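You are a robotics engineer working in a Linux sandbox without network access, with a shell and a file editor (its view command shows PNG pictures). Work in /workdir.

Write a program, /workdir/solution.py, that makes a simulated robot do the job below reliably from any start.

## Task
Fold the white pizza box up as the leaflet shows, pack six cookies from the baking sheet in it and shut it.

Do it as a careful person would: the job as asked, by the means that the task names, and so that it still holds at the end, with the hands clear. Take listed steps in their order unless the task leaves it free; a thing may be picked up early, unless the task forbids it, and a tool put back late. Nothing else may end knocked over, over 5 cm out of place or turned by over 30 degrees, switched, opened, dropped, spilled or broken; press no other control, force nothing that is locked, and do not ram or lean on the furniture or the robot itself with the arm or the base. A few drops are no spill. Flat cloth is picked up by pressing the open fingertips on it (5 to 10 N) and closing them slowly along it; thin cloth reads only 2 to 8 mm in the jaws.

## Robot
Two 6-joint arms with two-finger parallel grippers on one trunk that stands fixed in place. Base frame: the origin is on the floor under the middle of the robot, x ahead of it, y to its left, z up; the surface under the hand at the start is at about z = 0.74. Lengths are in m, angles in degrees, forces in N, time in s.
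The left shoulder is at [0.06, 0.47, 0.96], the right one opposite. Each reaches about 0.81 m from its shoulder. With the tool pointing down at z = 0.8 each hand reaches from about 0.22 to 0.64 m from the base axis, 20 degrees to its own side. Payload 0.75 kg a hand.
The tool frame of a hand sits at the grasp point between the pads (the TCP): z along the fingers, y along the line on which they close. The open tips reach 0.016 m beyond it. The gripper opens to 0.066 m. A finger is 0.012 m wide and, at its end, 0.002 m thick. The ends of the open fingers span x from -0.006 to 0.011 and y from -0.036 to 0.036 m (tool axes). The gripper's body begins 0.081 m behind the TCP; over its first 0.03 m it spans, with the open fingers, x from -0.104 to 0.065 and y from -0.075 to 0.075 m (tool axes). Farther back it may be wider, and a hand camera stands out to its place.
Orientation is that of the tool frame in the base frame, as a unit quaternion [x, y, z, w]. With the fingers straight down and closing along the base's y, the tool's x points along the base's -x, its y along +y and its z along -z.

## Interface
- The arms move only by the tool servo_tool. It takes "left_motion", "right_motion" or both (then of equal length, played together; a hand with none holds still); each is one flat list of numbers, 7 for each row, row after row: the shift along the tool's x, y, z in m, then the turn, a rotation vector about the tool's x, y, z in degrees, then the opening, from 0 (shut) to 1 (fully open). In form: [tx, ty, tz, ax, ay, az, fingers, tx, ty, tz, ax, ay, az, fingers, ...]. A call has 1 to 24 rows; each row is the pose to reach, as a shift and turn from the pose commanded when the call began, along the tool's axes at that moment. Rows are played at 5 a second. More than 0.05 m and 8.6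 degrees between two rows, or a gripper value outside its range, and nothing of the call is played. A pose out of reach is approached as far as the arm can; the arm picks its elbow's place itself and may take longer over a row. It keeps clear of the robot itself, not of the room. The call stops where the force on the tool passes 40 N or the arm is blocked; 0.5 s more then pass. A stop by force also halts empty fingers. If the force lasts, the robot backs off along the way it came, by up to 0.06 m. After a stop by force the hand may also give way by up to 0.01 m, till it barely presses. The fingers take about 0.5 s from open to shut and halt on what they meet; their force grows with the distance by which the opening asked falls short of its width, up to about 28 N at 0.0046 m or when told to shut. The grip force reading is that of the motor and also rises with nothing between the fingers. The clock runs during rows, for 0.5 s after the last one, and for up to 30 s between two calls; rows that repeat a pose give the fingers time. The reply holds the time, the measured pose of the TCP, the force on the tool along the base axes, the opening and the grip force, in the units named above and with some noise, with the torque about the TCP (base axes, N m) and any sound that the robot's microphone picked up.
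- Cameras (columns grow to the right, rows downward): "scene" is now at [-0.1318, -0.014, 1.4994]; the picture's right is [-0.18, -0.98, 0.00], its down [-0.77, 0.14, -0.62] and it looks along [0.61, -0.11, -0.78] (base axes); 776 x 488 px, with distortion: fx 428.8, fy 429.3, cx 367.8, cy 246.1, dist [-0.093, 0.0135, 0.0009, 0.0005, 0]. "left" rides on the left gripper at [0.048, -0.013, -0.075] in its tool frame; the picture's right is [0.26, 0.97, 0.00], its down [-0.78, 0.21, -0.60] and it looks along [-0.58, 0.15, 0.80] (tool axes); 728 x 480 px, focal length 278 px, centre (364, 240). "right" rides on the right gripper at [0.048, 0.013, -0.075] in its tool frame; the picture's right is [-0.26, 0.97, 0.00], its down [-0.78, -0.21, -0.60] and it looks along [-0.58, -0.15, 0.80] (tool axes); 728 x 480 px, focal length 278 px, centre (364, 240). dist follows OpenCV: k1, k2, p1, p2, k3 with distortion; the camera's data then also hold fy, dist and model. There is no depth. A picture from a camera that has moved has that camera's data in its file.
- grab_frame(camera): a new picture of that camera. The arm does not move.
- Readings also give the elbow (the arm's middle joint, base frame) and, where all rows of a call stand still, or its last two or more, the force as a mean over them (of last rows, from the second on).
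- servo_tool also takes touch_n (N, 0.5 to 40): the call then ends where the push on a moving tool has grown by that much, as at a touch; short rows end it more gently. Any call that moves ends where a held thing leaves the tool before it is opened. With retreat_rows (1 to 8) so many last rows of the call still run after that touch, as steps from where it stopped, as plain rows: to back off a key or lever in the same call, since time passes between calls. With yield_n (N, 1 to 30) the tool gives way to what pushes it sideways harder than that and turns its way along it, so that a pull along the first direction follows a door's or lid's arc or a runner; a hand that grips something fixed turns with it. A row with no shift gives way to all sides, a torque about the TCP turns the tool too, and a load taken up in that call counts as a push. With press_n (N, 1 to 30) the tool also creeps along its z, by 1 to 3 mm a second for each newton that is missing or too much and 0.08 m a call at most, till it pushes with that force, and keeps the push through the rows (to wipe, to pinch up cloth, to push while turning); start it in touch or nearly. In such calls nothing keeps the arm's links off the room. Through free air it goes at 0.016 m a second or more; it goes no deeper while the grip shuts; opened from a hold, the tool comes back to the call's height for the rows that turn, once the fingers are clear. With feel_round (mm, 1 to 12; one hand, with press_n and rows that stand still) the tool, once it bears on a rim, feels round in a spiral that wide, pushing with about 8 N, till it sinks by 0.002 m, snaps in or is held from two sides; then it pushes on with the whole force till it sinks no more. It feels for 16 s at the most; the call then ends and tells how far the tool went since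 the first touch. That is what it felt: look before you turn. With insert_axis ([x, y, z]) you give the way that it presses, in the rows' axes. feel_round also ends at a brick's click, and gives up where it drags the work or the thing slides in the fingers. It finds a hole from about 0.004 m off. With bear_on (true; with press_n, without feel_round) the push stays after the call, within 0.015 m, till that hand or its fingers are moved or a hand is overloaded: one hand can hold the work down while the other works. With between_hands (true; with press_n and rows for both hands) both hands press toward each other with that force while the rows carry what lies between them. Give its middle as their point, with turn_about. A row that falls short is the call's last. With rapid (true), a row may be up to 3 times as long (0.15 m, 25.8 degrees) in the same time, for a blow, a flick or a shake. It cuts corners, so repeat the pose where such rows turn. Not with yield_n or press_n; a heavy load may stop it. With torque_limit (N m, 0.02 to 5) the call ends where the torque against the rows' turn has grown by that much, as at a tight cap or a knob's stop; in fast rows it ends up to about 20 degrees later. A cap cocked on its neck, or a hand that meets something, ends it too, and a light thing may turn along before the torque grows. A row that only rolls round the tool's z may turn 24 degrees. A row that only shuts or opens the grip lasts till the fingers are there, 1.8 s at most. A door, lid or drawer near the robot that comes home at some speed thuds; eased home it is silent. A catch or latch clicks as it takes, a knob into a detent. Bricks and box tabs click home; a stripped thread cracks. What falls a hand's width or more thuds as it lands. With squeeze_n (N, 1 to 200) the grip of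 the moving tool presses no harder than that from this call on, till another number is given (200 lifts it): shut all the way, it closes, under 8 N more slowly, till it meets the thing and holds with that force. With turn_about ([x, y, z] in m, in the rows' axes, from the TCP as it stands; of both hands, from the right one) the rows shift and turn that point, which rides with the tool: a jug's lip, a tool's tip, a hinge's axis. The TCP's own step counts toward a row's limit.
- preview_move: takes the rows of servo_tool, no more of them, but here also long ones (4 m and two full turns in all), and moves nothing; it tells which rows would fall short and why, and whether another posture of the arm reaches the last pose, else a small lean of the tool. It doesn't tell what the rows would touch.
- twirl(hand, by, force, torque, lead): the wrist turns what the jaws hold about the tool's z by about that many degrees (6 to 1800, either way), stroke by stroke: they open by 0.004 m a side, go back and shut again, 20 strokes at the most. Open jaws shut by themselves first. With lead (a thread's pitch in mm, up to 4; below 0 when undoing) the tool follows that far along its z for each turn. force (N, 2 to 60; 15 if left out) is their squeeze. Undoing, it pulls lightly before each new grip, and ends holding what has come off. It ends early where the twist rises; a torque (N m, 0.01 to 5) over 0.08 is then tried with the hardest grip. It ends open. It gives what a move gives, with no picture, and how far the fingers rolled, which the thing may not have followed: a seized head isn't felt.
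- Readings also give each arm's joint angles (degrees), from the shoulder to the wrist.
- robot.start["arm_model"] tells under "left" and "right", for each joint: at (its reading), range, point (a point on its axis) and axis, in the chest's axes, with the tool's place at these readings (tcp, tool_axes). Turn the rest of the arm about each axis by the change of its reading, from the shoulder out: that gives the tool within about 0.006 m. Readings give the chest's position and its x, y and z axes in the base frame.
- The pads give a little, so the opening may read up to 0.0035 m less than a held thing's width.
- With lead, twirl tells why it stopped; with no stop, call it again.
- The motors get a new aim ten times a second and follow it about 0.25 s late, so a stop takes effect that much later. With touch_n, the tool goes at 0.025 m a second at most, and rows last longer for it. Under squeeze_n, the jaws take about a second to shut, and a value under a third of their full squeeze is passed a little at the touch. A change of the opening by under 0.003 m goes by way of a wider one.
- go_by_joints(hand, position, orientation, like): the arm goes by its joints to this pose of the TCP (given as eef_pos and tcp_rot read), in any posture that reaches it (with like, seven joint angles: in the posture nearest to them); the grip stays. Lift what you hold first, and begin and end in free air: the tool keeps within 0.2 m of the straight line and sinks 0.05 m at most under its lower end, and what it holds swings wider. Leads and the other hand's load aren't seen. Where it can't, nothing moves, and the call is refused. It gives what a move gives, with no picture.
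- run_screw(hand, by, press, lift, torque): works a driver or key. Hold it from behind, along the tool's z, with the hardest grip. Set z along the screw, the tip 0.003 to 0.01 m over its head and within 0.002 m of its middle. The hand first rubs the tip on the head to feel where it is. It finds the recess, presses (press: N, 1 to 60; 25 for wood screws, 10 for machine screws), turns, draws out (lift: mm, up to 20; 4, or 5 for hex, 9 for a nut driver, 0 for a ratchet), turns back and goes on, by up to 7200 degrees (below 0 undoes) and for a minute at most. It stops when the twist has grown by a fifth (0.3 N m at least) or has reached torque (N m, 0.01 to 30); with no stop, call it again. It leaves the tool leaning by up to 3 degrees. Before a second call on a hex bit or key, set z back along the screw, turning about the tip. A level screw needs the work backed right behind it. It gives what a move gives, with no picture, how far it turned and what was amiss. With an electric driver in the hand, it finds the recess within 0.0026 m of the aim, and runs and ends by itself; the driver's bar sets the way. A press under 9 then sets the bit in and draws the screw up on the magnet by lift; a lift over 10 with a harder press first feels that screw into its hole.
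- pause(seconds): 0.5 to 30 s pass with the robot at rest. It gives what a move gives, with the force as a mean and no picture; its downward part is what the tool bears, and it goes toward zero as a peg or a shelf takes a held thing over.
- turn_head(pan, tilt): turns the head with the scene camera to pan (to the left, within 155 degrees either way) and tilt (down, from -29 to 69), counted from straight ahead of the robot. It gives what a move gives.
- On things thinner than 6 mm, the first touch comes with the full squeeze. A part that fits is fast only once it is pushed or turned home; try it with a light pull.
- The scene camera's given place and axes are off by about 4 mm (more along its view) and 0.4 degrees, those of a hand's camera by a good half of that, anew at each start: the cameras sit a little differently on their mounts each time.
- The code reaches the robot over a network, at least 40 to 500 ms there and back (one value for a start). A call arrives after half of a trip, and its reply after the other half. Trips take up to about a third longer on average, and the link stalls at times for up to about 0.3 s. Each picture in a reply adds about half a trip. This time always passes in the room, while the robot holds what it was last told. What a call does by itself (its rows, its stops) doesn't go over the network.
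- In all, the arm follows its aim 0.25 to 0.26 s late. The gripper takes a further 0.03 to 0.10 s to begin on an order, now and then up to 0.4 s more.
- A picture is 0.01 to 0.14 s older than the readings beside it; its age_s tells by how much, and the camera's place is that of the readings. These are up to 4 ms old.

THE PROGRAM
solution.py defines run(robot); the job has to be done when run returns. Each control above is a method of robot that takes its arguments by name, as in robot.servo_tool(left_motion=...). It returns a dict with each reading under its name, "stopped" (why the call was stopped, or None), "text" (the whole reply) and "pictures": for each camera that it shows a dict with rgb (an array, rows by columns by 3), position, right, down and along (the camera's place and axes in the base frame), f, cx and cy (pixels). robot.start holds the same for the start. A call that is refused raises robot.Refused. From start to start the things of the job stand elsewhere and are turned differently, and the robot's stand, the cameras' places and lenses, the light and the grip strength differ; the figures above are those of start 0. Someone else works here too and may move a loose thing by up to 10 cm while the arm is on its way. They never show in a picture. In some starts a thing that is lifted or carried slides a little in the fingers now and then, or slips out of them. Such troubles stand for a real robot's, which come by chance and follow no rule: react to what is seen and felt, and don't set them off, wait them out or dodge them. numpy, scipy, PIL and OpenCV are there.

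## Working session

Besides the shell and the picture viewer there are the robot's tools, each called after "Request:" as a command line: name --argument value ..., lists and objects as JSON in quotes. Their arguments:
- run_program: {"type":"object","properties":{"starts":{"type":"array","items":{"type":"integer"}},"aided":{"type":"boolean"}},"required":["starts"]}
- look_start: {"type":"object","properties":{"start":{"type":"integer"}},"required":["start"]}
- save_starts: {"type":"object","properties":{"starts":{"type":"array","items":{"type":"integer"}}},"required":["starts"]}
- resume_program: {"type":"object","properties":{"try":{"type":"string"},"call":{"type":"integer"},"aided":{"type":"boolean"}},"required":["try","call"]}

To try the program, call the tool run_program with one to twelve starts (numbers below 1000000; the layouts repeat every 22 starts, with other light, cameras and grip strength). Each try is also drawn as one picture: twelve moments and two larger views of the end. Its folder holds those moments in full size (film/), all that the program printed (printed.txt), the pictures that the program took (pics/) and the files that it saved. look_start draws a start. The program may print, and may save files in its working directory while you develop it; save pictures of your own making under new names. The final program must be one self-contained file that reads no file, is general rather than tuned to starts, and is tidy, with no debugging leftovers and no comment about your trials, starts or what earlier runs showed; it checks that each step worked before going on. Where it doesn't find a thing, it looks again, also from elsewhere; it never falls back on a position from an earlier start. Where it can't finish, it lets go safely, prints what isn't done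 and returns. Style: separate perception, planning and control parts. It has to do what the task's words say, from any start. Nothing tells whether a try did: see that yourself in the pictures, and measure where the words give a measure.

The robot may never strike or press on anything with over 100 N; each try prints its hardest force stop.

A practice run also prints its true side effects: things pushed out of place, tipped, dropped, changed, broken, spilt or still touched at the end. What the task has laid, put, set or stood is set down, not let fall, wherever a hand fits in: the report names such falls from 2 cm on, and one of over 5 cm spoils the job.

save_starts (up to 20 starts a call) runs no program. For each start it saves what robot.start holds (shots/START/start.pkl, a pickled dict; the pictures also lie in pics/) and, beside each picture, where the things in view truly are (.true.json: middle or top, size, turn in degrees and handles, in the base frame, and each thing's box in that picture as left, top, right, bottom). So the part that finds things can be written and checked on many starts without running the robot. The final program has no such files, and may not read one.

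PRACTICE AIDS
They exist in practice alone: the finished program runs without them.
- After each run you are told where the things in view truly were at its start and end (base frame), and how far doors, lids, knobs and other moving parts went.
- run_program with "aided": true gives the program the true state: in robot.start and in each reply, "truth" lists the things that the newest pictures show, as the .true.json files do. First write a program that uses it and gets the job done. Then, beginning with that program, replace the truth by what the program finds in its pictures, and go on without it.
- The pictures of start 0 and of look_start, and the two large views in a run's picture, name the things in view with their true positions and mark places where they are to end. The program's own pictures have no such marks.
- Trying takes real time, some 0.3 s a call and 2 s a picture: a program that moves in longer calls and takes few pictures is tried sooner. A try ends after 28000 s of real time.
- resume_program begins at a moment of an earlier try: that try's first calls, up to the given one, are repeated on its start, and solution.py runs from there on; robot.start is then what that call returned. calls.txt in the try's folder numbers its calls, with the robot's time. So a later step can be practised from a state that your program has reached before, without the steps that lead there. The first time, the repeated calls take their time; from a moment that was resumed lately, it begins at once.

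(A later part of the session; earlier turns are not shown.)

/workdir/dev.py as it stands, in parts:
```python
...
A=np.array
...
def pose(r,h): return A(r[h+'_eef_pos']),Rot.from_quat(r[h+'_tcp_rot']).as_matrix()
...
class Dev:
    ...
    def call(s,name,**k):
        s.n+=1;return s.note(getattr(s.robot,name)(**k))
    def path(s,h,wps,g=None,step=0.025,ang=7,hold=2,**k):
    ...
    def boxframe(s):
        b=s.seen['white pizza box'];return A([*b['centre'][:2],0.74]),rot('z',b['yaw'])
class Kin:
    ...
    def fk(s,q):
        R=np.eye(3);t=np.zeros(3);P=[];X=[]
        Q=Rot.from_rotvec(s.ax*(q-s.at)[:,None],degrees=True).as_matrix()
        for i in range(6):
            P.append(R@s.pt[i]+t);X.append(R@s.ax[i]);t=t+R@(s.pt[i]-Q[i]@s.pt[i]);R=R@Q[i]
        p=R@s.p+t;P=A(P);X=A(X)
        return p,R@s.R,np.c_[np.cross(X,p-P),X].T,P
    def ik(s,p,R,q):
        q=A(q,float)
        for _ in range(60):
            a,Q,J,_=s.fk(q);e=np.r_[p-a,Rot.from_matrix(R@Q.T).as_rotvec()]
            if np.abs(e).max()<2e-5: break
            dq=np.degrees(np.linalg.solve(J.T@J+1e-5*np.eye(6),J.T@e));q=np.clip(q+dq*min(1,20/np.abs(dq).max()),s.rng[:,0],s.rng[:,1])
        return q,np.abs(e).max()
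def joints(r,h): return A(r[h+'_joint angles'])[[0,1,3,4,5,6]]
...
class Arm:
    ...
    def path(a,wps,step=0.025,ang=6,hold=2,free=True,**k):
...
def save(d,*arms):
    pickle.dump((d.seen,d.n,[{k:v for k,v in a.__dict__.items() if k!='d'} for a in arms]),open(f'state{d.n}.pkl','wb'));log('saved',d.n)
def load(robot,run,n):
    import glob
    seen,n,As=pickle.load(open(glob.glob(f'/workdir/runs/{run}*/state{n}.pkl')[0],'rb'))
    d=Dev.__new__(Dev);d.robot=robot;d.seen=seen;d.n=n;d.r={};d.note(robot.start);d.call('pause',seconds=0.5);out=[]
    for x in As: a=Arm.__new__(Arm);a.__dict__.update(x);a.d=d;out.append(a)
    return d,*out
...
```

Request:
run_program --starts '[6,9]' --aided true

```text
start 6: the program ran to its end; ended at 162 s after 127 calls; force stops 0; side effects: none; picture: runs/026_start6/film.png
truly, at the start (base frame, m): white pizza box middle [0.374, -0.221, 0.741], turned 175.0 degrees; cookie middle [0.397, 0.12, 0.753], turned -47.0 degrees; white pizza box inside top [0.374, -0.223, 0.743], turned 175.0 degrees; cookie middle [0.32, 0.142, 0.753], turned -97.0 degrees; cookie middle [0.343, 0.221, 0.753], turned 3.0 degrees; cookie middle [0.297, 0.064, 0.753], turned 163.0 degrees; cookie middle [0.373, 0.041, 0.753], turned -147.0 degrees; cookie middle [0.42, 0.198, 0.753], turned 53.0 degrees; baking sheet middle [0.358, 0.131, 0.742], turned -17.0 degrees; stand pillar middle [0.516, 0.252, 0.789], turned -90.0 degrees; stand pillar middle [0.568, 0.252, 0.789], turned -90.0 degrees; pink ice cream ball middle [0.526, 0.34, 0.771], turned -20.0 degrees; wafer roll middle [0.616, 0.252, 0.783], turned -90.0 degrees; white pizza box inner wall middle [0.391, -0.042, 0.741], turned to 0.0 degrees (shut 90.0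, open 0.0); white pizza box wall top middle [0.388, -0.068, 0.741], turned to -0.0 degrees (shut 90.0, open 0.0); white pizza box right front ear middle [0.266, -0.083, 0.741], turned to -0.0 degrees (shut 90.0, open 0.0)
truly, at the end (base frame, m): white pizza box middle [0.476, -0.22, 0.742], turned 176.0 degrees; cookie middle [0.397, 0.12, 0.753], turned -46.0 degrees; white pizza box inside top [0.475, -0.222, 0.743], turned 176.0 degrees; cookie middle [0.32, 0.142, 0.753], turned -96.0 degrees; cookie middle [0.343, 0.221, 0.753], turned 4.0 degrees; cookie middle [0.297, 0.064, 0.753], turned 164.0 degrees; cookie middle [0.373, 0.041, 0.753], turned -146.0 degrees; cookie middle [0.42, 0.198, 0.753], turned 54.0 degrees; white pizza box left side middle [0.596, -0.228, 0.742], turned to 0.1 degrees (shut 90.0, open 0.0); white pizza box left back ear middle [0.588, -0.353, 0.742], turned to 0.2 degrees (shut 90.0, open 0.0); box leaflet middle [0.716, -0.244, 0.873], turned -92.0 degrees; white pizza box back wall middle [0.468, -0.346, 0.742], turned to -0.0 degrees (shut 90.0, open 0.0); white pizza box left front ear middle [0.604, -0.101, 0.742], turned to 0.5 degrees (shut 90.0, open 0.0); white pizza box front wall middle [0.484, -0.095, 0.742], turned to 0.2 degrees (shut 90.0, open 0.0); white pizza box wall top middle [0.485, -0.068, 0.742], turned to 0.1 degrees (shut 90.0, open 0.0); white pizza box left lid wing middle [0.57, -0.476, 0.742], turned to 0.0 degrees (shut 90.0, open 0.0)
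truly, parts that move: white pizza box inner wall turns from 90 (shut) to 0 (open) degrees: 0 at the start, 0 to 0 on the way, 0 at the end; white pizza box wall top turns from 90 (shut) to 0 (open) degrees: -0 at the start, -0 to 0.1 on the way, 0.1 at the end; white pizza box right front ear turns from 90 (shut) to 0 (open) degrees: -0 at the start, -0 to -0 on the way, 0 at the end; white pizza box front wall turns from 90 (shut) to 0 (open) degrees: -0 at the start, -0 to 0.3 on the way, 0.2 at the end; white pizza box right side turns from 90 (shut) to 0 (open) degrees: 0 at the start, 0 to 9.7 on the way, 0.2 at the end; white pizza box left side turns from 90 (shut) to 0 (open) degrees: 0 at the start, -0.1 to 10.9 on the way, 0.1 at the end; white pizza box left front ear turns from 90 (shut) to 0 (open) degrees: -0 at the start, -0 to 1.1 on the way, 0.5 at the end; white pizza box back wall turns from 90 (shut) to 0 (open) degrees: -0 at the start, -0 to 0.2 on the way, -0 at the end

start 9: the program ran to its end; ended at 182 s after 123 calls; force stops 3, the hardest at 42 N; side effects: none; picture: runs/026_start9/film.png
truly, at the start (base frame, m): white pizza box middle [0.368, -0.261, 0.741], turned -169.0 degrees; cookie middle [0.306, 0.07, 0.753], turned 174.0 degrees; white pizza box inside top [0.369, -0.262, 0.743], turned -169.0 degrees; cookie middle [0.465, 0.108, 0.753], turned -26.0 degrees; cookie middle [0.484, 0.03, 0.753], turned -76.0 degrees; cookie middle [0.404, 0.011, 0.753], turned 24.0 degrees; cookie middle [0.325, -0.008, 0.753], turned 124.0 degrees; cookie middle [0.386, 0.089, 0.753], turned 74.0 degrees; baking sheet middle [0.395, 0.05, 0.742], turned 104.0 degrees; white pizza box back wall middle [0.392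, -0.384, 0.741], turned to -0.0 degrees (shut 90.0, open 0.0); white pizza box left side middle [0.487, -0.238, 0.741], turned to 0.0 degrees (shut 90.0, open 0.0); white pizza box left back ear middle [0.51, -0.36, 0.741], turned to 0.0 degrees (shut 90.0, open 0.0); white pizza box inner wall middle [0.334, -0.084, 0.741], turned to 0.0 degrees (shut 90.0, open 0.0); stand pillar middle [0.466, 0.252, 0.789], turned -90.0 degrees; box leaflet middle [0.656, -0.245, 0.873], turned -91.0 degrees; white pizza box right side middle [0.25, -0.284, 0.741], turned to 0.0 degrees (shut 90.0, open 0.0)
truly, at the end (base frame, m): white pizza box middle [0.479, -0.233, 0.741], turned -176.0 degrees; cookie middle [0.306, 0.07, 0.753], turned 174.0 degrees; white pizza box inside top [0.479, -0.235, 0.743], turned -176.0 degrees; cookie middle [0.465, 0.108, 0.753], turned -26.0 degrees; cookie middle [0.484, 0.03, 0.753], turned -76.0 degrees; cookie middle [0.404, 0.011, 0.753], turned 24.0 degrees; cookie middle [0.325, -0.008, 0.753], turned 124.0 degrees; cookie middle [0.386, 0.089, 0.753], turned 74.0 degrees; white pizza box left side middle [0.599, -0.224, 0.742], turned to 0.2 degrees (shut 90.0, open 0.0); white pizza box left back ear middle [0.609, -0.349, 0.742], turned to 1.2 degrees (shut 90.0, open 0.0); box leaflet middle [0.719, -0.235, 0.873], turned -86.0 degrees; white pizza box back wall middle [0.489, -0.359, 0.741], turned to 0.0 degrees (shut 90.0, open 0.0); white pizza box left front ear middle [0.589, -0.097, 0.742], turned to 0.1 degrees (shut 90.0, open 0.0); white pizza box front wall middle [0.469, -0.108, 0.742], turned to 0.0 degrees (shut 90.0, open 0.0); white pizza box wall top middle [0.467, -0.081, 0.742], turned to -0.0 degrees (shut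 90.0, open 0.0); white pizza box left lid wing middle [0.609, -0.474, 0.742], turned to 0.1 degrees (shut 90.0, open 0.0)
truly, parts that move: white pizza box back wall turns from 90 (shut) to 0 (open) degrees: -0 at the start, -0 to 0.1 on the way, 0 at the end; white pizza box left side turns from 90 (shut) to 0 (open) degrees: 0 at the start, -0.1 to 10.8 on the way, 0.2 at the end; white pizza box left back ear turns from 90 (shut) to 0 (open) degrees: 0 at the start, 0 to 1.3 on the way, 1.2 at the end; white pizza box inner wall turns from 90 (shut) to 0 (open) degrees: 0 at the start, 0 to 0 on the way, -0 at the end; white pizza box right side turns from 90 (shut) to 0 (open) degrees: 0 at the start, -0.3 to 8.4 on the way, 1 at the end; white pizza box front wall turns from 90 (shut) to 0 (open) degrees: -0 at the start, -0 to 0.2 on the way, 0 at the end; white pizza box wall top turns from 90 (shut) to 0 (open) degrees: -0 at the start, -0 to -0 on the way, -0 at the end; white pizza box right front ear turns from 90 (shut) to 0 (open) degrees: -0 at the start, -0 to 0.4 on the way, 0.4 at the end
```

```bash
cd /workdir; for s in 6 9; do cut -c1-135 runs/026_start$s/log.txt | grep -v lifted; done
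```

```text
calib 259 0.15 [ 2.4  0.9 -1.5 -5.9 -0.4 -0.4 -0.   0.1 -0.  -0.  -0.  -0. ] [ 0.  0. -0. -0.  0.  0.]
calib 86 0.13 [ 2.6  0.1  0.  -6.1 -1.3 -0.2 -0.2  1.3 -2.1  0.   0.  -0. ] [ 0.1 -0.2  0.3 -0.   0.1  0. ]
calib 109 0.13 [ 2.5 -0.3  0.7 -6.1 -1.8 -0.3 -0.6  2.6 -1.5 -0.  -0.  -0.1] [ 0.  -0.   0.4  0.1 -0.4 -0.1]
calib 115 0.07 [ 2.7 -0.4  1.  -6.1 -2.  -0.1 -0.9  1.9 -2.  -0.1 -0.  -0.1] [ 0.2 -0.1  0.2 -0.2 -0.1  0.3]
calib 102 0.08 [ 2.7 -0.3  0.7 -6.1 -1.7 -0.  -1.2  1.5 -0.8 -0.1 -0.  -0. ] [ 0.1  0.3 -0.1  0.1 -0.2  0.1]
--- rs -2.5 9 22 0.003 first
17 press -0.0070 r e [-1.8 -1.1  6.6] [-0.3  0.1 -0.4] F [ 4.  6. 23.] w 0.0655 0.1 box[0.374, -0.221, 0.741] 175.0 t0 rs=0.1 rbe=0.1 b
19 sq r e [ 4.7 -3.6  6.9] [-0.4  0.   0.8] F [11.  6. 23.] w 0.0608 8.0 box[0.374, -0.221, 0.741] 175.0 t0 rbe=0.1
20 UP r e [ 3.5 -4.5  6.6] [-0.5  0.2  0.5] F [10.  5. 22.] w 0.0602 5.8 box[0.376, -0.22, 0.741] 175.0 t0 rs=8.9 rbe=0.1 bw=0.1 fw=0.1
--- rs -3.5 9 22 0.003 first
26 press -0.0060 r e [-0.9 -0.1  5.3] [-0.5  0.3 -0.9] F [ 4.  7. 27.] w 0.0647 0.1 box[0.38, -0.221, 0.741] 174.0 t0 rs=1.3 rbe=0.1 bw
28 sq r e [ 8.4 -2.6  6.6] [-0.2 -0.2  1.3] F [14.  9. 33.] w 0.0571 6.4 box[0.38, -0.221, 0.741] 174.0 t0 rs=1.3 rbe=0.1 bw=0.1 fw=0.2
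29 UP r e [ 4.9 -5.4  5.2] [-0.9  0.5  0.6] F [10.  4. 22.] w 0.0542 7.3 box[0.386, -0.221, 0.741] 174.0 t0 rs=9.0 rbe=0.1 bw=0.2 fw=0.
--- rs -2.5 6 22 0.002 first
36 press -0.0067 r e [-1.2 -1.2  6.4] [-0.3  0.1  0. ] F [ 6.  7. 20.] w 0.0652 0.1 box[0.39, -0.223, 0.741] 174.0 t0 rs=1.4 rbe=0.1 bw
38 sq r e [ 4.3 -3.1  6.3] [-0.4  0.   0.6] F [ 9.  5. 15.] w 0.0597 7.0 box[0.391, -0.223, 0.741] 173.0 t0 rs=1.3 rbe=0.1 fw=0.2
39 UP r e [ 2.6 -4.4  5.9] [-0.3  0.3  0.4] F [ 9.  5. 18.] w 0.059 4.8 box[0.394, -0.222, 0.741] 173.0 t0 rs=9.7 rbe=0.1 bw=0.1 fw=0.3
--- rs -2.5 9 26 0.0 first
45 press -0.0057 r e [-0.  -0.3  5.1] [-0.4 -0.  -0.7] F [ 3.  7. 28.] w 0.0648 0.0 box[0.397, -0.223, 0.741] 173.0 t0 rs=0.9 rbe=0.1 b
47 sq r e [ 1.8 -3.7  5.6] [-0.6  0.1  0.2] F [ 6.  4. 10.] w 0.0586 6.6 box[0.399, -0.222, 0.741] 173.0 t0 rs=0.8 rbe=0.1 fw=0.2
48 UP r e [ 3.2 -3.8  5.1] [-0.2  0.3  0.1] F [ 7.  4. 19.] w 0.058 8.4 box[0.399, -0.222, 0.741] 173.0 t0 rs=9.3 rbe=0.1 bw=0.1 fw=0.2
--- rs -2.5 9 18 0.003 press
54 UP r e [-0.9 -1.2 -4. ] [-0.1 -0.2  0.1] F [3. 3. 2.] w 0.0341 0.0 box[0.416, -0.223, 0.741] 173.0 t0 rs=0.7 rbe=0.1 fw=0.1
55 after r e [-1.1 -0.9 -3.9] [ 0.1 -0.2  0.1] F [2. 2. 2.] w 0.0159 0.0 box[0.416, -0.223, 0.741] 173.0 t0 rs=0.7 rbe=0.1 fw=0.1
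--- rs -3.5 7 18 0.002 press
60 UP r e [-1.1  0.4 -1.9] [0.2 0.4 0.1] F [3. 3. 2.] w 0.0304 0.0 box[0.431, -0.227, 0.742] 172.0 t0 rbe=0.1
61 after r e [-1.1 -0.6 -1.7] [-0.1  0.1  0.1] F [2. 2. 1.] w 0.0122 0.0 box[0.431, -0.227, 0.742] 172.0 t0 rbe=0.1
calib 91 0.09 [ 2.6 -0.3  0.7 -6.1 -1.7 -0.2 -0.6  2.1 -0.8 -0.1 -0.  -0.1] [-0.1 -0.1  0.3 -0.2 -0.1 -0.2]
--- ls -2.5 9 22 0.003 first
76 press -0.0137 r e [-0.9  1.1 14. ] [-0.3  0.2  0.4] F [ 9.  6. 23.] w 0.066 0.9 box[0.432, -0.226, 0.741] 172.0 t0 ls=0.1 lbe=0.1 bw
78 sq r e [-6.9 -0.2 15.4] [-0.9  1.4  0.1] F [-6. -3.  7.] w 0.0582 5.9 box[0.433, -0.225, 0.741] 172.0 t0 ls=1.1 lbe=0.2 bw=0.1 fw=0.
79 UP r e [-4.4  0.2 14. ] [-0.9  0.9 -0.2] F [-0. -1.  9.] w 0.0446 1.0 box[0.433, -0.225, 0.741] 172.0 t0 ls=1.2 lbe=0.2 bw=0.1 fw=0.
--- ls -3.5 9 22 0.003 first
85 press -0.0127 r e [-3.1 -1.4 13.3] [-0.2  0.2  0.4] F [11.  7. 23.] w 0.0657 1.2 box[0.44, -0.224, 0.741] 172.0 t0 ls=0.2 lbe=0.2 bw
87 sq r e [-9.2 -2.  14.4] [-1.   1.6 -0. ] F [-9. -5.  6.] w 0.0623 7.1 box[0.443, -0.223, 0.741] 172.0 t0 ls=1.0 lbe=0.2 fw=0.2
88 UP r e [-8.7 -1.7 14. ] [-1.   1.1  0. ] F [-6. -3.  8.] w 0.062 6.6 box[0.443, -0.223, 0.741] 172.0 t0 ls=10.9 lbe=0.2 fw=0.2
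--- ls -2.5 6 22 0.002 first
97 press -0.0151 r e [-3.6 -3.1 16. ] [-0.6  0.9  0.6] F [ 8.  5. 21.] w 0.0661 0.2 box[0.438, -0.222, 0.741] 172.0 t0 ls=1.4 lbe=0.2 b
99 sq r e [-7.  -3.4 16.7] [-1.2  1.6  0.5] F [-5. -3.  9.] w 0.0626 4.8 box[0.44, -0.221, 0.741] 172.0 t0 ls=2.2 lbe=0.2 bw=0.1 fw=0.1
100 UP r e [-3.3 -3.8 15.8] [-1.   1.4  0.3] F [3. 3. 4.] w 0.0481 0.4 box[0.443, -0.221, 0.741] 172.0 t0 ls=0.9 lbe=0.2 fw=0.1
--- ls -2.5 9 26 0.0 first
108 press -0.0161 r e [-2.6 -2.1 17. ] [-0.3  0.7  0.4] F [12.  6. 25.] w 0.0661 0.7 box[0.449, -0.221, 0.741] 172.0 t0 ls=0.1 lbe=0.2 
110 sq r e [-4.8 -3.2 17.2] [-0.9  1.3  0.6] F [-2.  1. 14.] w 0.0628 7.1 box[0.451, -0.221, 0.741] 173.0 t0 ls=0.7 lbe=0.2 bw=0.1 lfe=
111 UP r e [-2.3 -4.9 16.6] [-0.5  1.2  0.6] F [ 1.  1. 12.] w 0.048 2.2 box[0.455, -0.221, 0.741] 174.0 t0 ls=0.9 lbe=0.2 bw=0.1 lfe=0
--- ls -2.5 9 18 0.003 press
117 UP r e [-5.8 -4.2 -2.4] [-1.3  1.6  0.8] F [ 4.  2. 18.] w 0.0496 3.0 box[0.464, -0.222, 0.741] 175.0 t0 ls=0.2 lbe=0.2 bw=0.1 lfe=
118 after r e [-5.2 -6.  -2.9] [-1.   2.   0.9] F [ 3.  1. 15.] w 0.0359 0.8 box[0.469, -0.221, 0.741] 176.0 t0 ls=0.2 lbe=0.2 bw=0.1 l
--- ls -3.5 7 18 0.002 press
124 UP r e [-5.9 -1.  -1.8] [-1.   1.3  0.4] F [-6. -2.  7.] w 0.0554 0.1 box[0.47, -0.222, 0.741] 177.0 t0 lbe=0.2 lfe=0.5 fw=0.2 wt=0
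125 after r e [-3.8 -2.3 -2.2] [-1.   1.2  0.4] F [-1. -1.  2.] w 0.0423 0.4 box[0.474, -0.221, 0.741] 177.0 t0 ls=0.1 lbe=0.2 lfe=0.5 
calib 163 0.1 [-1.2  0.2 -0.7  0.9  1.9 -3.1 -0.1 -0.1 -0.1  0.   0.  -0. ] [-0.  0. -0.  0.  0. -0.]
calib 112 0.21 [-1.1  0.3 -0.9  1.   2.  -3.2 -0.  -0.2 -0.2  0.   0.  -0. ] [ 0.   0.  -0.1  0.1  0.2 -0.2]
calib 108 0.13 [-0.8  0.1 -0.6  0.7  2.1 -2.8 -1.7 -0.1  0.2  0.1  0.1  0.1] [ 0.1  0.1  0.1  0.  -0.   0.1]
calib 111 0.1 [-0.9  0.1 -0.7  0.7  2.2 -2.9 -1.6  0.3  0.7  0.1  0.1  0.1] [-0.   0.2 -0.1 -0.  -0.   0. ]
calib 91 0.08 [-1.   0.1 -0.4  0.8  1.9 -3.  -1.3  1.2 -0.4  0.   0.1  0. ] [-0.2 -0.2  0.2  0.1 -0.1 -0.2]
--- rs -2.5 9 22 0.003 first
16 press -0.0040 r e [-1.6  0.5  4. ] [-0.4  0.2 -0.3] F [ 7.  5. 21.] w 0.0646 0.1 box[0.368, -0.261, 0.741] -169.0 t0 rs=0.1 rbe=0.1 
STOP stopped in row 3 (right hand): the force on the tool passed its limit at 42 N (the readings are from after the stop); the commande
18 sq r e [-0.9 -0.3  6.5] [ 0.1 -0.4 -0.2] F [ 1. -0. 10.] w 0.0615 1.1 box[0.369, -0.26, 0.742] -169.0 t0 rs=-0.2 rbe=2.1 bw=0.1 rfe=
19 UP r e [-4.1 -1.3  3.4] [-0.7  0.9 -0.1] F [2. 1. 1.] w 0.0398 0.1 box[0.378, -0.257, 0.741] -169.0 t0 rbe=1.3 rfe=0.3
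--- rs -3.5 9 22 0.003 first
26 press -0.0040 r e [-0.8  0.3  3.9] [-0.4  0.3 -0.6] F [ 4.  2. 23.] w 0.0643 0.1 box[0.378, -0.257, 0.741] -169.0 t0 rs=0.1 rbe=1.3 
STOP stopped in row 3 (right hand): the force on the tool passed its limit at 41 N (the readings are from after the stop); the commande
28 sq r e [ 1.6 -0.5  5. ] [ 0.2 -0.8  0.1] F [ 2.  0. -0.] w 0.0623 0.5 box[0.378, -0.257, 0.741] -169.0 t0 rbe=1.3 rfe=0.3
29 UP r e [-3.4 -2.1  3.5] [-0.3  0.7 -0.2] F [3. 1. 1.] w 0.0348 0.1 box[0.393, -0.254, 0.742] -170.0 t0 rs=0.9 rbe=1.2 rfe=0.3 fw=0.1
--- rs -2.5 6 22 0.002 first
35 press -0.0059 r e [-3.5 -0.8  5.4] [-0.3  0.8 -0.3] F [ 8.  5. 22.] w 0.0648 0.1 box[0.393, -0.254, 0.741] -170.0 t0 rs=0.1 rbe=1.2 
STOP stopped in row 3 (right hand): the force on the tool passed its limit at 40 N (the readings are from after the stop); the commande
37 sq r e [-2.7 -1.1  9.2] [ 0.1  0.5 -0.5] F [ 2. -1. 11.] w 0.0618 1.6 box[0.393, -0.254, 0.742] -170.0 t0 rs=-0.1 rbe=2.1 bw=0.1 rfe
38 UP r e [-7.4 -3.1  5.1] [-1.   1.2 -0.3] F [2. 1. 7.] w 0.0383 0.6 box[0.393, -0.253, 0.741] -171.0 t0 rs=0.1 rbe=1.3 rfe=0.4
--- rs -2.5 9 26 0.0 first
44 press -0.0063 r e [-0.8 -0.   6. ] [ 0.1  0.2 -0.6] F [11.  4. 24.] w 0.0641 0.0 box[0.39, -0.253, 0.741] -170.0 t0 rs=0.1 rbe=1.3 b
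46 sq r e [ 1.4 -1.5  6.1] [0.2 0.2 0.4] F [11.  4. 27.] w 0.059 7.5 box[0.392, -0.252, 0.741] -171.0 t0 rbe=1.3 rfe=0.4 bw=0.1
47 UP r e [ 1.6 -2.3  6. ] [0.2 0.4 0.3] F [11.  4. 25.] w 0.0583 8.1 box[0.394, -0.252, 0.741] -171.0 t0 rs=8.4 rbe=1.3 rfe=0.4 bw=0.1
--- rs -2.5 9 18 0.003 press
53 UP r e [ 0.4  1.6 -3. ] [ 0.1 -0.1 -0.1] F [4. 1. 0.] w 0.0366 0.0 box[0.41, -0.252, 0.741] -172.0 t0 rs=1.4 rbe=1.2 rfe=0.4 fw=0.1
54 after r e [ 0.1  1.6 -3.2] [ 0.1 -0.1 -0.2] F [-0.  0.  0.] w 0.0175 0.3 box[0.41, -0.252, 0.741] -172.0 t0 rs=1.4 rbe=1.2 rfe=0.4 f
--- rs -3.5 7 18 0.002 press
59 UP r e [ 1.8  1.2 -2.7] [ 0.1 -0.3 -0.4] F [2. 1. 1.] w 0.0374 0.0 box[0.422, -0.253, 0.741] -173.0 t0 rs=1.3 rbe=1.2 rfe=0.4
60 after r e [-0.2  0.6 -2.7] [-0.  -0.1 -0.4] F [2. 0. 0.] w 0.0165 0.0 box[0.422, -0.253, 0.741] -173.0 t0 rs=1.3 rbe=1.2 rfe=0.4
calib 70 0.1 [-0.9  0.  -0.4  0.8  1.9 -2.9 -1.7  0.7 -0.3  0.   0.1  0. ] [ 0.1  0.  -0.1  0.  -0.   0. ]
--- ls -2.5 9 22 0.003 first
74 press -0.0123 r e [-2.9 -0.6 13.4] [-0.1  0.8  0.3] F [ 9.  2. 20.] w 0.066 0.0 box[0.423, -0.252, 0.741] -173.0 t0 ls=0.1 lbe=0.8 b
76 sq r e [-6.8 -1.5 14.1] [-0.5  1.2 -0.1] F [-5. -2.  9.] w 0.0577 7.4 box[0.425, -0.251, 0.741] -173.0 t0 ls=0.2 lbe=0.8 fw=0.1
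77 UP r e [-8.5 -1.4 14.2] [-0.7  1.5 -0. ] F [-7. -3.  6.] w 0.057 7.3 box[0.425, -0.251, 0.741] -173.0 t0 ls=7.3 lbe=0.8 fw=0.1
--- ls -3.5 9 22 0.003 first
85 press -0.0141 r e [-3.6 -0.1 14.9] [ 0.2  0.8 -0. ] F [12.  3. 21.] w 0.0662 0.2 box[0.426, -0.251, 0.741] -173.0 t0 ls=0.2 lbe=0.8 
87 sq r e [-9.3 -1.1 16.3] [-0.4  2.  -0.5] F [-8. -3.  6.] w 0.0589 7.4 box[0.429, -0.25, 0.741] -173.0 t0 ls=1.2 lbe=0.8 bw=0.1 fw=0.
88 UP r e [-8.6 -0.6 16. ] [-0.4  1.8 -0.4] F [-7. -2.  7.] w 0.0579 7.6 box[0.427, -0.251, 0.741] -173.0 t0 ls=10.8 lbe=0.8 fw=0.2
--- ls -2.5 6 22 0.002 first
93 press -0.0131 r e [-2.1 -0.9 14.2] [0.1 0.9 0.1] F [12.  4. 23.] w 0.0659 1.6 box[0.424, -0.252, 0.741] -173.0 t0 ls=0.3 lbe=0.8 bw=
95 sq r e [-5.6 -1.9 15. ] [-0.3  1.5  0.4] F [-3. -1. 10.] w 0.0601 6.4 box[0.427, -0.251, 0.741] -173.0 t0 ls=0.7 lbe=0.8 fw=0.2
96 UP r e [-5.2 -2.7 14.4] [-0.5  1.6  0.4] F [3. 1. 3.] w 0.0437 1.1 box[0.433, -0.25, 0.741] -173.0 t0 ls=1.1 lbe=0.4 fw=0.1
--- ls -2.5 9 26 0.0 first
104 press -0.0143 r e [-3.7 -1.9 15.2] [0.  0.7 0.1] F [14.  4. 24.] w 0.0659 0.4 box[0.437, -0.248, 0.741] -174.0 t0 ls=0.1 lbe=1.3 bw
106 sq r e [-6.1 -3.2 16.2] [-0.4  1.3 -0. ] F [-1. -1. 12.] w 0.0578 8.0 box[0.441, -0.246, 0.741] -173.0 t0 ls=0.2 lbe=1.3 bw=0.1 fw=
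107 UP r e [-6.  -4.  15.1] [-0.2  1.4  0.1] F [2. 1. 7.] w 0.0433 0.8 box[0.445, -0.245, 0.741] -174.0 t0 ls=0.1 lbe=1.3 fw=0.1
--- ls -2.5 9 18 0.003 press
113 UP r e [-8.6 -2.9 -2.2] [-0.2  2.2  0. ] F [ 3.  1. 17.] w 0.0417 2.0 box[0.457, -0.242, 0.741] -174.0 t0 ls=0.1 lbe=1.3 bw=0.1 fw=
114 after r e [-8.4 -3.7 -3. ] [-0.3  2.1 -0. ] F [ 3.  0. 17.] w 0.0285 2.0 box[0.463, -0.24, 0.741] -174.0 t0 ls=0.2 lbe=1.3 bw=0.1 f
--- ls -3.5 7 18 0.002 press
120 UP r e [-3.5 -0.9 -1.8] [-0.3  1.1  0.4] F [-0. -1. 13.] w 0.0505 1.6 box[0.472, -0.236, 0.741] -175.0 t0 ls=0.1 lbe=1.2 bw=0.1 lfe
121 after r e [-1.7 -2.  -2.6] [-0.1  1.   0.3] F [-0. -1.  6.] w 0.0325 1.1 box[0.478, -0.234, 0.741] -175.0 t0 ls=0.1 lbe=1.2 lfe=0.1
```

```bash
cd /workdir
cat > solution.py <<'E'
import sys; sys.path.insert(0,'/workdir')
from dev3 import *
def run(robot):
    d=Dev(robot);rng=np.random.default_rng(int(robot.start['left_eef_pos'][0]*1e5));H=('left','right');K={h:Kin(robot.start,h) for h in H};out=[]
    def rec(tag):
        out.append(dict(tag=tag,**{h:dict(cmd=d.cmd[h],pose=pose(d.r,h),q=joints(d.r,h),F=d.r[h+'_force'],M=d.r[h+'_moment'],w=d.r[h+'_gripper_width']) for h in H}))
        pickle.dump((K,out),open('id.pkl','wb'))
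    def both(T,tag,hold=3):
        n=int(max(max(np.linalg.norm(T[h][0]-d.cmd[h][0])/.025,np.linalg.norm(rv(d.cmd[h][1].T@T[h][1]))/5) for h in T))+1;n=min(n,21);k={}
        for h in T:
            p0,R0=d.cmd[h];x=np.r_[R0.T@(T[h][0]-p0),rv(R0.T@T[h][1])];k[h+'_motion']=[float(v) for i in range(1,n+1+hold) for v in(*(x*min(1,i/n)),1)];d.cmd[h]=T[h]
        r=d.call('servo_tool',**k);rec(tag)
        if r['stopped']: log(r['stopped'])
        if 'short' in r['text']: log(r['text'][:200])
    rec('start')
    for i in range(12):
        T={}
        for h,s in(('left',1),('right',-1)):
            while 1:
                p=A([rng.uniform(.27,.5),s*rng.uniform(.16,.5),rng.uniform(.87,.92) if s>0 else rng.uniform(.81,.88)])
                R=Rot.from_rotvec([*rng.uniform(-20,20,2),0],degrees=True).as_matrix()@rot('z',rng.uniform(-45,45))@DOWN
                q,e=K[h].ik(p,R,K[h].at)
                if e<1e-4 and q[4]<118 and q[2]>35: break
            T[h]=(p,R)
        both(T,'far')
        for j in range(2):
            dq={h:rng.choice([-1,1],6)*2.5 for h in H}
            for sg in(1,-1):
                both({h:K[h].fk(K[h].ik(*T[h],joints(d.r,h))[0]+sg*dq[h])[:2] for h in H},'near')
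    o,B=d.boxframe()
    for x,y in((60,0),(-70,0),(0,260)):
        p=o+B@A([x,y,0])*1e-3;R=DOWN@rot('x',6);both({'right':(p+[0,0,.07],R)},'far');z=.04
        while d.r['right_force'][2]<27 and z>-.03: z-=.002;both({'right':(p+[0,0,z],R)},'press',hold=2)
        both({'right':(p+[0,0,.07],R)},'far')
E
```

```text
(no output)
```

Request:
run_program --starts '[6,7]' --aided true

```text
start 6: the program ran to its end; ended at 203 s after 112 calls; force stops 0; side effects: none; picture: runs/027_start6/film.png
truly, at the start (base frame, m): white pizza box middle [0.374, -0.221, 0.741], turned 175.0 degrees; cookie middle [0.397, 0.12, 0.753], turned -47.0 degrees; white pizza box inside top [0.374, -0.223, 0.743], turned 175.0 degrees; cookie middle [0.32, 0.142, 0.753], turned -97.0 degrees; cookie middle [0.343, 0.221, 0.753], turned 3.0 degrees; cookie middle [0.297, 0.064, 0.753], turned 163.0 degrees; cookie middle [0.373, 0.041, 0.753], turned -147.0 degrees; cookie middle [0.42, 0.198, 0.753], turned 53.0 degrees; baking sheet middle [0.358, 0.131, 0.742], turned -17.0 degrees; stand pillar middle [0.516, 0.252, 0.789], turned -90.0 degrees; stand pillar middle [0.568, 0.252, 0.789], turned -90.0 degrees; pink ice cream ball middle [0.526, 0.34, 0.771], turned -20.0 degrees; wafer roll middle [0.616, 0.252, 0.783], turned -90.0 degrees; white pizza box inner wall middle [0.391, -0.042, 0.741], turned to 0.0 degrees (shut 90.0, open 0.0); white pizza box wall top middle [0.388, -0.068, 0.741], turned to -0.0 degrees (shut 90.0, open 0.0); white pizza box right front ear middle [0.266, -0.083, 0.741], turned to -0.0 degrees (shut 90.0, open 0.0)
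truly, at the end (base frame, m): white pizza box middle [0.377, -0.22, 0.742], turned 175.0 degrees; cookie middle [0.397, 0.12, 0.753], turned -47.0 degrees; white pizza box inside top [0.376, -0.221, 0.743], turned 175.0 degrees; cookie middle [0.32, 0.142, 0.753], turned -97.0 degrees; cookie middle [0.343, 0.221, 0.753], turned 3.0 degrees; cookie middle [0.297, 0.064, 0.753], turned 163.0 degrees; cookie middle [0.373, 0.041, 0.753], turned -147.0 degrees; cookie middle [0.42, 0.198, 0.753], turned 53.0 degrees; white pizza box lid middle [0.355, -0.465, 0.741], turned to 0.0 degrees (shut 90.0, open 0.0); white pizza box lid flap middle [0.345, -0.581, 0.742], turned to 0.0 degrees (shut 90.0, open 0.0); white pizza box right lid wing middle [0.244, -0.458, 0.742], turned to 0.1 degrees (shut 90.0, open 0.0); white pizza box left lid wing middle [0.465, -0.478, 0.742], turned to 0.1 degrees (shut 90.0, open 0.0); white pizza box back wall middle [0.366, -0.345, 0.742], turned to -0.1 degrees (shut 90.0, open 0.0); white pizza box right back ear middle [0.246, -0.334, 0.742], turned to 0.0 degrees (shut 90.0, open 0.0); white pizza box left back ear middle [0.486, -0.355, 0.742], turned to 0.1 degrees (shut 90.0, open 0.0); white pizza box right side middle [0.256, -0.209, 0.742], turned to 0.0 degrees (shut 90.0, open 0.0)
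truly, parts that move: white pizza box inner wall turns from 90 (shut) to 0 (open) degrees: 0 at the start, 0 to 0 on the way, -0 at the end; white pizza box wall top turns from 90 (shut) to 0 (open) degrees: -0 at the start, -0 to -0 on the way, -0 at the end; white pizza box right front ear turns from 90 (shut) to 0 (open) degrees: -0 at the start, -0 to -0 on the way, 0 at the end; white pizza box right side turns from 90 (shut) to 0 (open) degrees: 0 at the start, 0 to 0 on the way, 0 at the end; white pizza box right back ear turns from 90 (shut) to 0 (open) degrees: 0 at the start, 0 to 0 on the way, 0 at the end; white pizza box back wall turns from 90 (shut) to 0 (open) degrees: -0 at the start, -0.1 to -0 on the way, -0.1 at the end; white pizza box front wall turns from 90 (shut) to 0 (open) degrees: -0 at the start, -0 to -0 on the way, 0 at the end; white pizza box left side turns from 90 (shut) to 0 (open) degrees: 0 at the start, 0 to 0 on the way, 0 at the end

start 7: the program ran to its end; ended at 221 s after 126 calls; force stops 0; side effects: none; picture: runs/027_start7/film.png
truly, at the start (base frame, m): white pizza box middle [0.468, -0.193, 0.741], turned 178.0 degrees; cookie middle [0.363, 0.145, 0.753], turned 140.0 degrees; white pizza box inside top [0.467, -0.194, 0.743], turned 178.0 degrees; cookie middle [0.446, 0.225, 0.753], turned -170.0 degrees; cookie middle [0.527, 0.145, 0.753], turned -20.0 degrees; cookie middle [0.528, 0.225, 0.753], turned -70.0 degrees; cookie middle [0.364, 0.225, 0.753], turned 90.0 degrees; cookie middle [0.445, 0.145, 0.753], turned -120.0 degrees; white pizza box right front ear middle [0.351, -0.061, 0.741], turned to -0.0 degrees (shut 90.0, open 0.0); white pizza box wall top middle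 [0.473, -0.039, 0.741], turned to -0.0 degrees (shut 90.0, open 0.0); white pizza box inner wall middle [0.474, -0.013, 0.741], turned to 0.0 degrees (shut 90.0, open 0.0); white pizza box front wall middle [0.472, -0.067, 0.741], turned to -0.0 degrees (shut 90.0, open 0.0); white pizza box right side middle [0.347, -0.188, 0.741], turned to 0.0 degrees (shut 90.0, open 0.0); baking sheet middle [0.445, 0.185, 0.742], turned -90.0 degrees; white pizza box left front ear middle [0.592, -0.069, 0.741], turned to -0.0 degrees (shut 90.0, open 0.0); white pizza box right back ear middle [0.343, -0.314, 0.741], turned to 0.0 degrees (shut 90.0, open 0.0)
truly, at the end (base frame, m): white pizza box middle [0.472, -0.189, 0.742], turned 179.0 degrees; cookie middle [0.363, 0.145, 0.753], turned 140.0 degrees; white pizza box inside top [0.472, -0.191, 0.743], turned 179.0 degrees; cookie middle [0.446, 0.225, 0.753], turned -170.0 degrees; cookie middle [0.527, 0.145, 0.753], turned -20.0 degrees; cookie middle [0.528, 0.225, 0.753], turned -70.0 degrees; cookie middle [0.364, 0.225, 0.753], turned 90.0 degrees; cookie middle [0.445, 0.145, 0.753], turned -120.0 degrees; white pizza box lid middle [0.466, -0.435, 0.741], turned to 0.0 degrees (shut 90.0, open 0.0); white pizza box right lid wing middle [0.355, -0.436, 0.742], turned to 0.2 degrees (shut 90.0, open 0.0); white pizza box lid flap middle [0.463, -0.551, 0.742], turned to 0.1 degrees (shut 90.0, open 0.0); white pizza box left lid wing middle [0.577, -0.442, 0.742], turned to 0.1 degrees (shut 90.0, open 0.0); white pizza box back wall middle [0.469, -0.315, 0.742], turned to -0.1 degrees (shut 90.0, open 0.0); white pizza box right back ear middle [0.349, -0.311, 0.742], turned to 0.2 degrees (shut 90.0,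 open 0.0); white pizza box left back ear middle [0.59, -0.318, 0.742], turned to 0.0 degrees (shut 90.0, open 0.0); white pizza box right side middle [0.352, -0.186, 0.742], turned to 0.0 degrees (shut 90.0, open 0.0)
truly, parts that move: white pizza box right front ear turns from 90 (shut) to 0 (open) degrees: -0 at the start, -0 to -0 on the way, 0 at the end; white pizza box wall top turns from 90 (shut) to 0 (open) degrees: -0 at the start, -0 to -0 on the way, -0 at the end; white pizza box inner wall turns from 90 (shut) to 0 (open) degrees: 0 at the start, 0 to 0 on the way, -0 at the end; white pizza box front wall turns from 90 (shut) to 0 (open) degrees: -0 at the start, -0 to -0 on the way, 0 at the end; white pizza box right side turns from 90 (shut) to 0 (open) degrees: 0 at the start, 0 to 0 on the way, 0 at the end; white pizza box left front ear turns from 90 (shut) to 0 (open) degrees: -0 at the start, -0 to -0 on the way, 0 at the end; white pizza box right back ear turns from 90 (shut) to 0 (open) degrees: 0 at the start, 0 to 0.2 on the way, 0.2 at the end; white pizza box back wall turns from 90 (shut) to 0 (open) degrees: -0 at the start, -0.1 to -0 on the way, -0.1 at the end
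```

```bash
cd /workdir; cat runs/027_*/log.txt | head; cat > t5.py <<'E'
from dev import *
from PIL import Image,ImageDraw
D={}
for st in(6,7):
    K,out=pickle.load(open(f'runs/027_start{st}/id.pkl','rb'))
    for h in K:
        rows=[]
        for o in out:
            x=o[h];q,_=K[h].ik(*x['pose'],x['q']);qc,_=K[h].ik(*x['cmd'],q);J=K[h].fk(q)[2];tau=J.T@np.r_[x['F'],x['M']]
            rows.append((q,q-qc,tau,o['tag'],x['F'],qc))
        D[st,h]=rows
pickle.dump(D,open('v/id.pkl','wb'))
im=Image.new('RGB',(1500,1000),'white');dr=ImageDraw.Draw(im)
for j in range(6):
    ox,oy=500*(j%3),500*(j//3);T=A([r[2][j] for v in D.values() for r in v]);E=A([r[1][j] for v in D.values() for r in v])
    f=lambda t,e:(ox+30+440*(t-T.min())/np.ptp(T),oy+470-440*(e-E.min())/np.ptp(E))
    dr.line([f(T.min(),0),f(T.max(),0)],fill='grey');dr.line([f(0,E.min()),f(0,E.max())],fill='grey')
    for (k,v),c in zip(D.items(),('red','blue','orange','green')):
        for r in v:
            x,y=f(r[2][j],r[1][j]);dr.ellipse([x-2,y-2,x+2,y+2],fill=c if r[3]!='press' else None,outline=c)
    dr.text((ox+40,oy+5),f'J{j+1} tau {T.min():.2f}..{T.max():.2f}  e {E.min():.2f}..{E.max():.2f}',fill='black')
im.save('v/a.png')
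E
python3 t5.py
```

```text
(no output)
```

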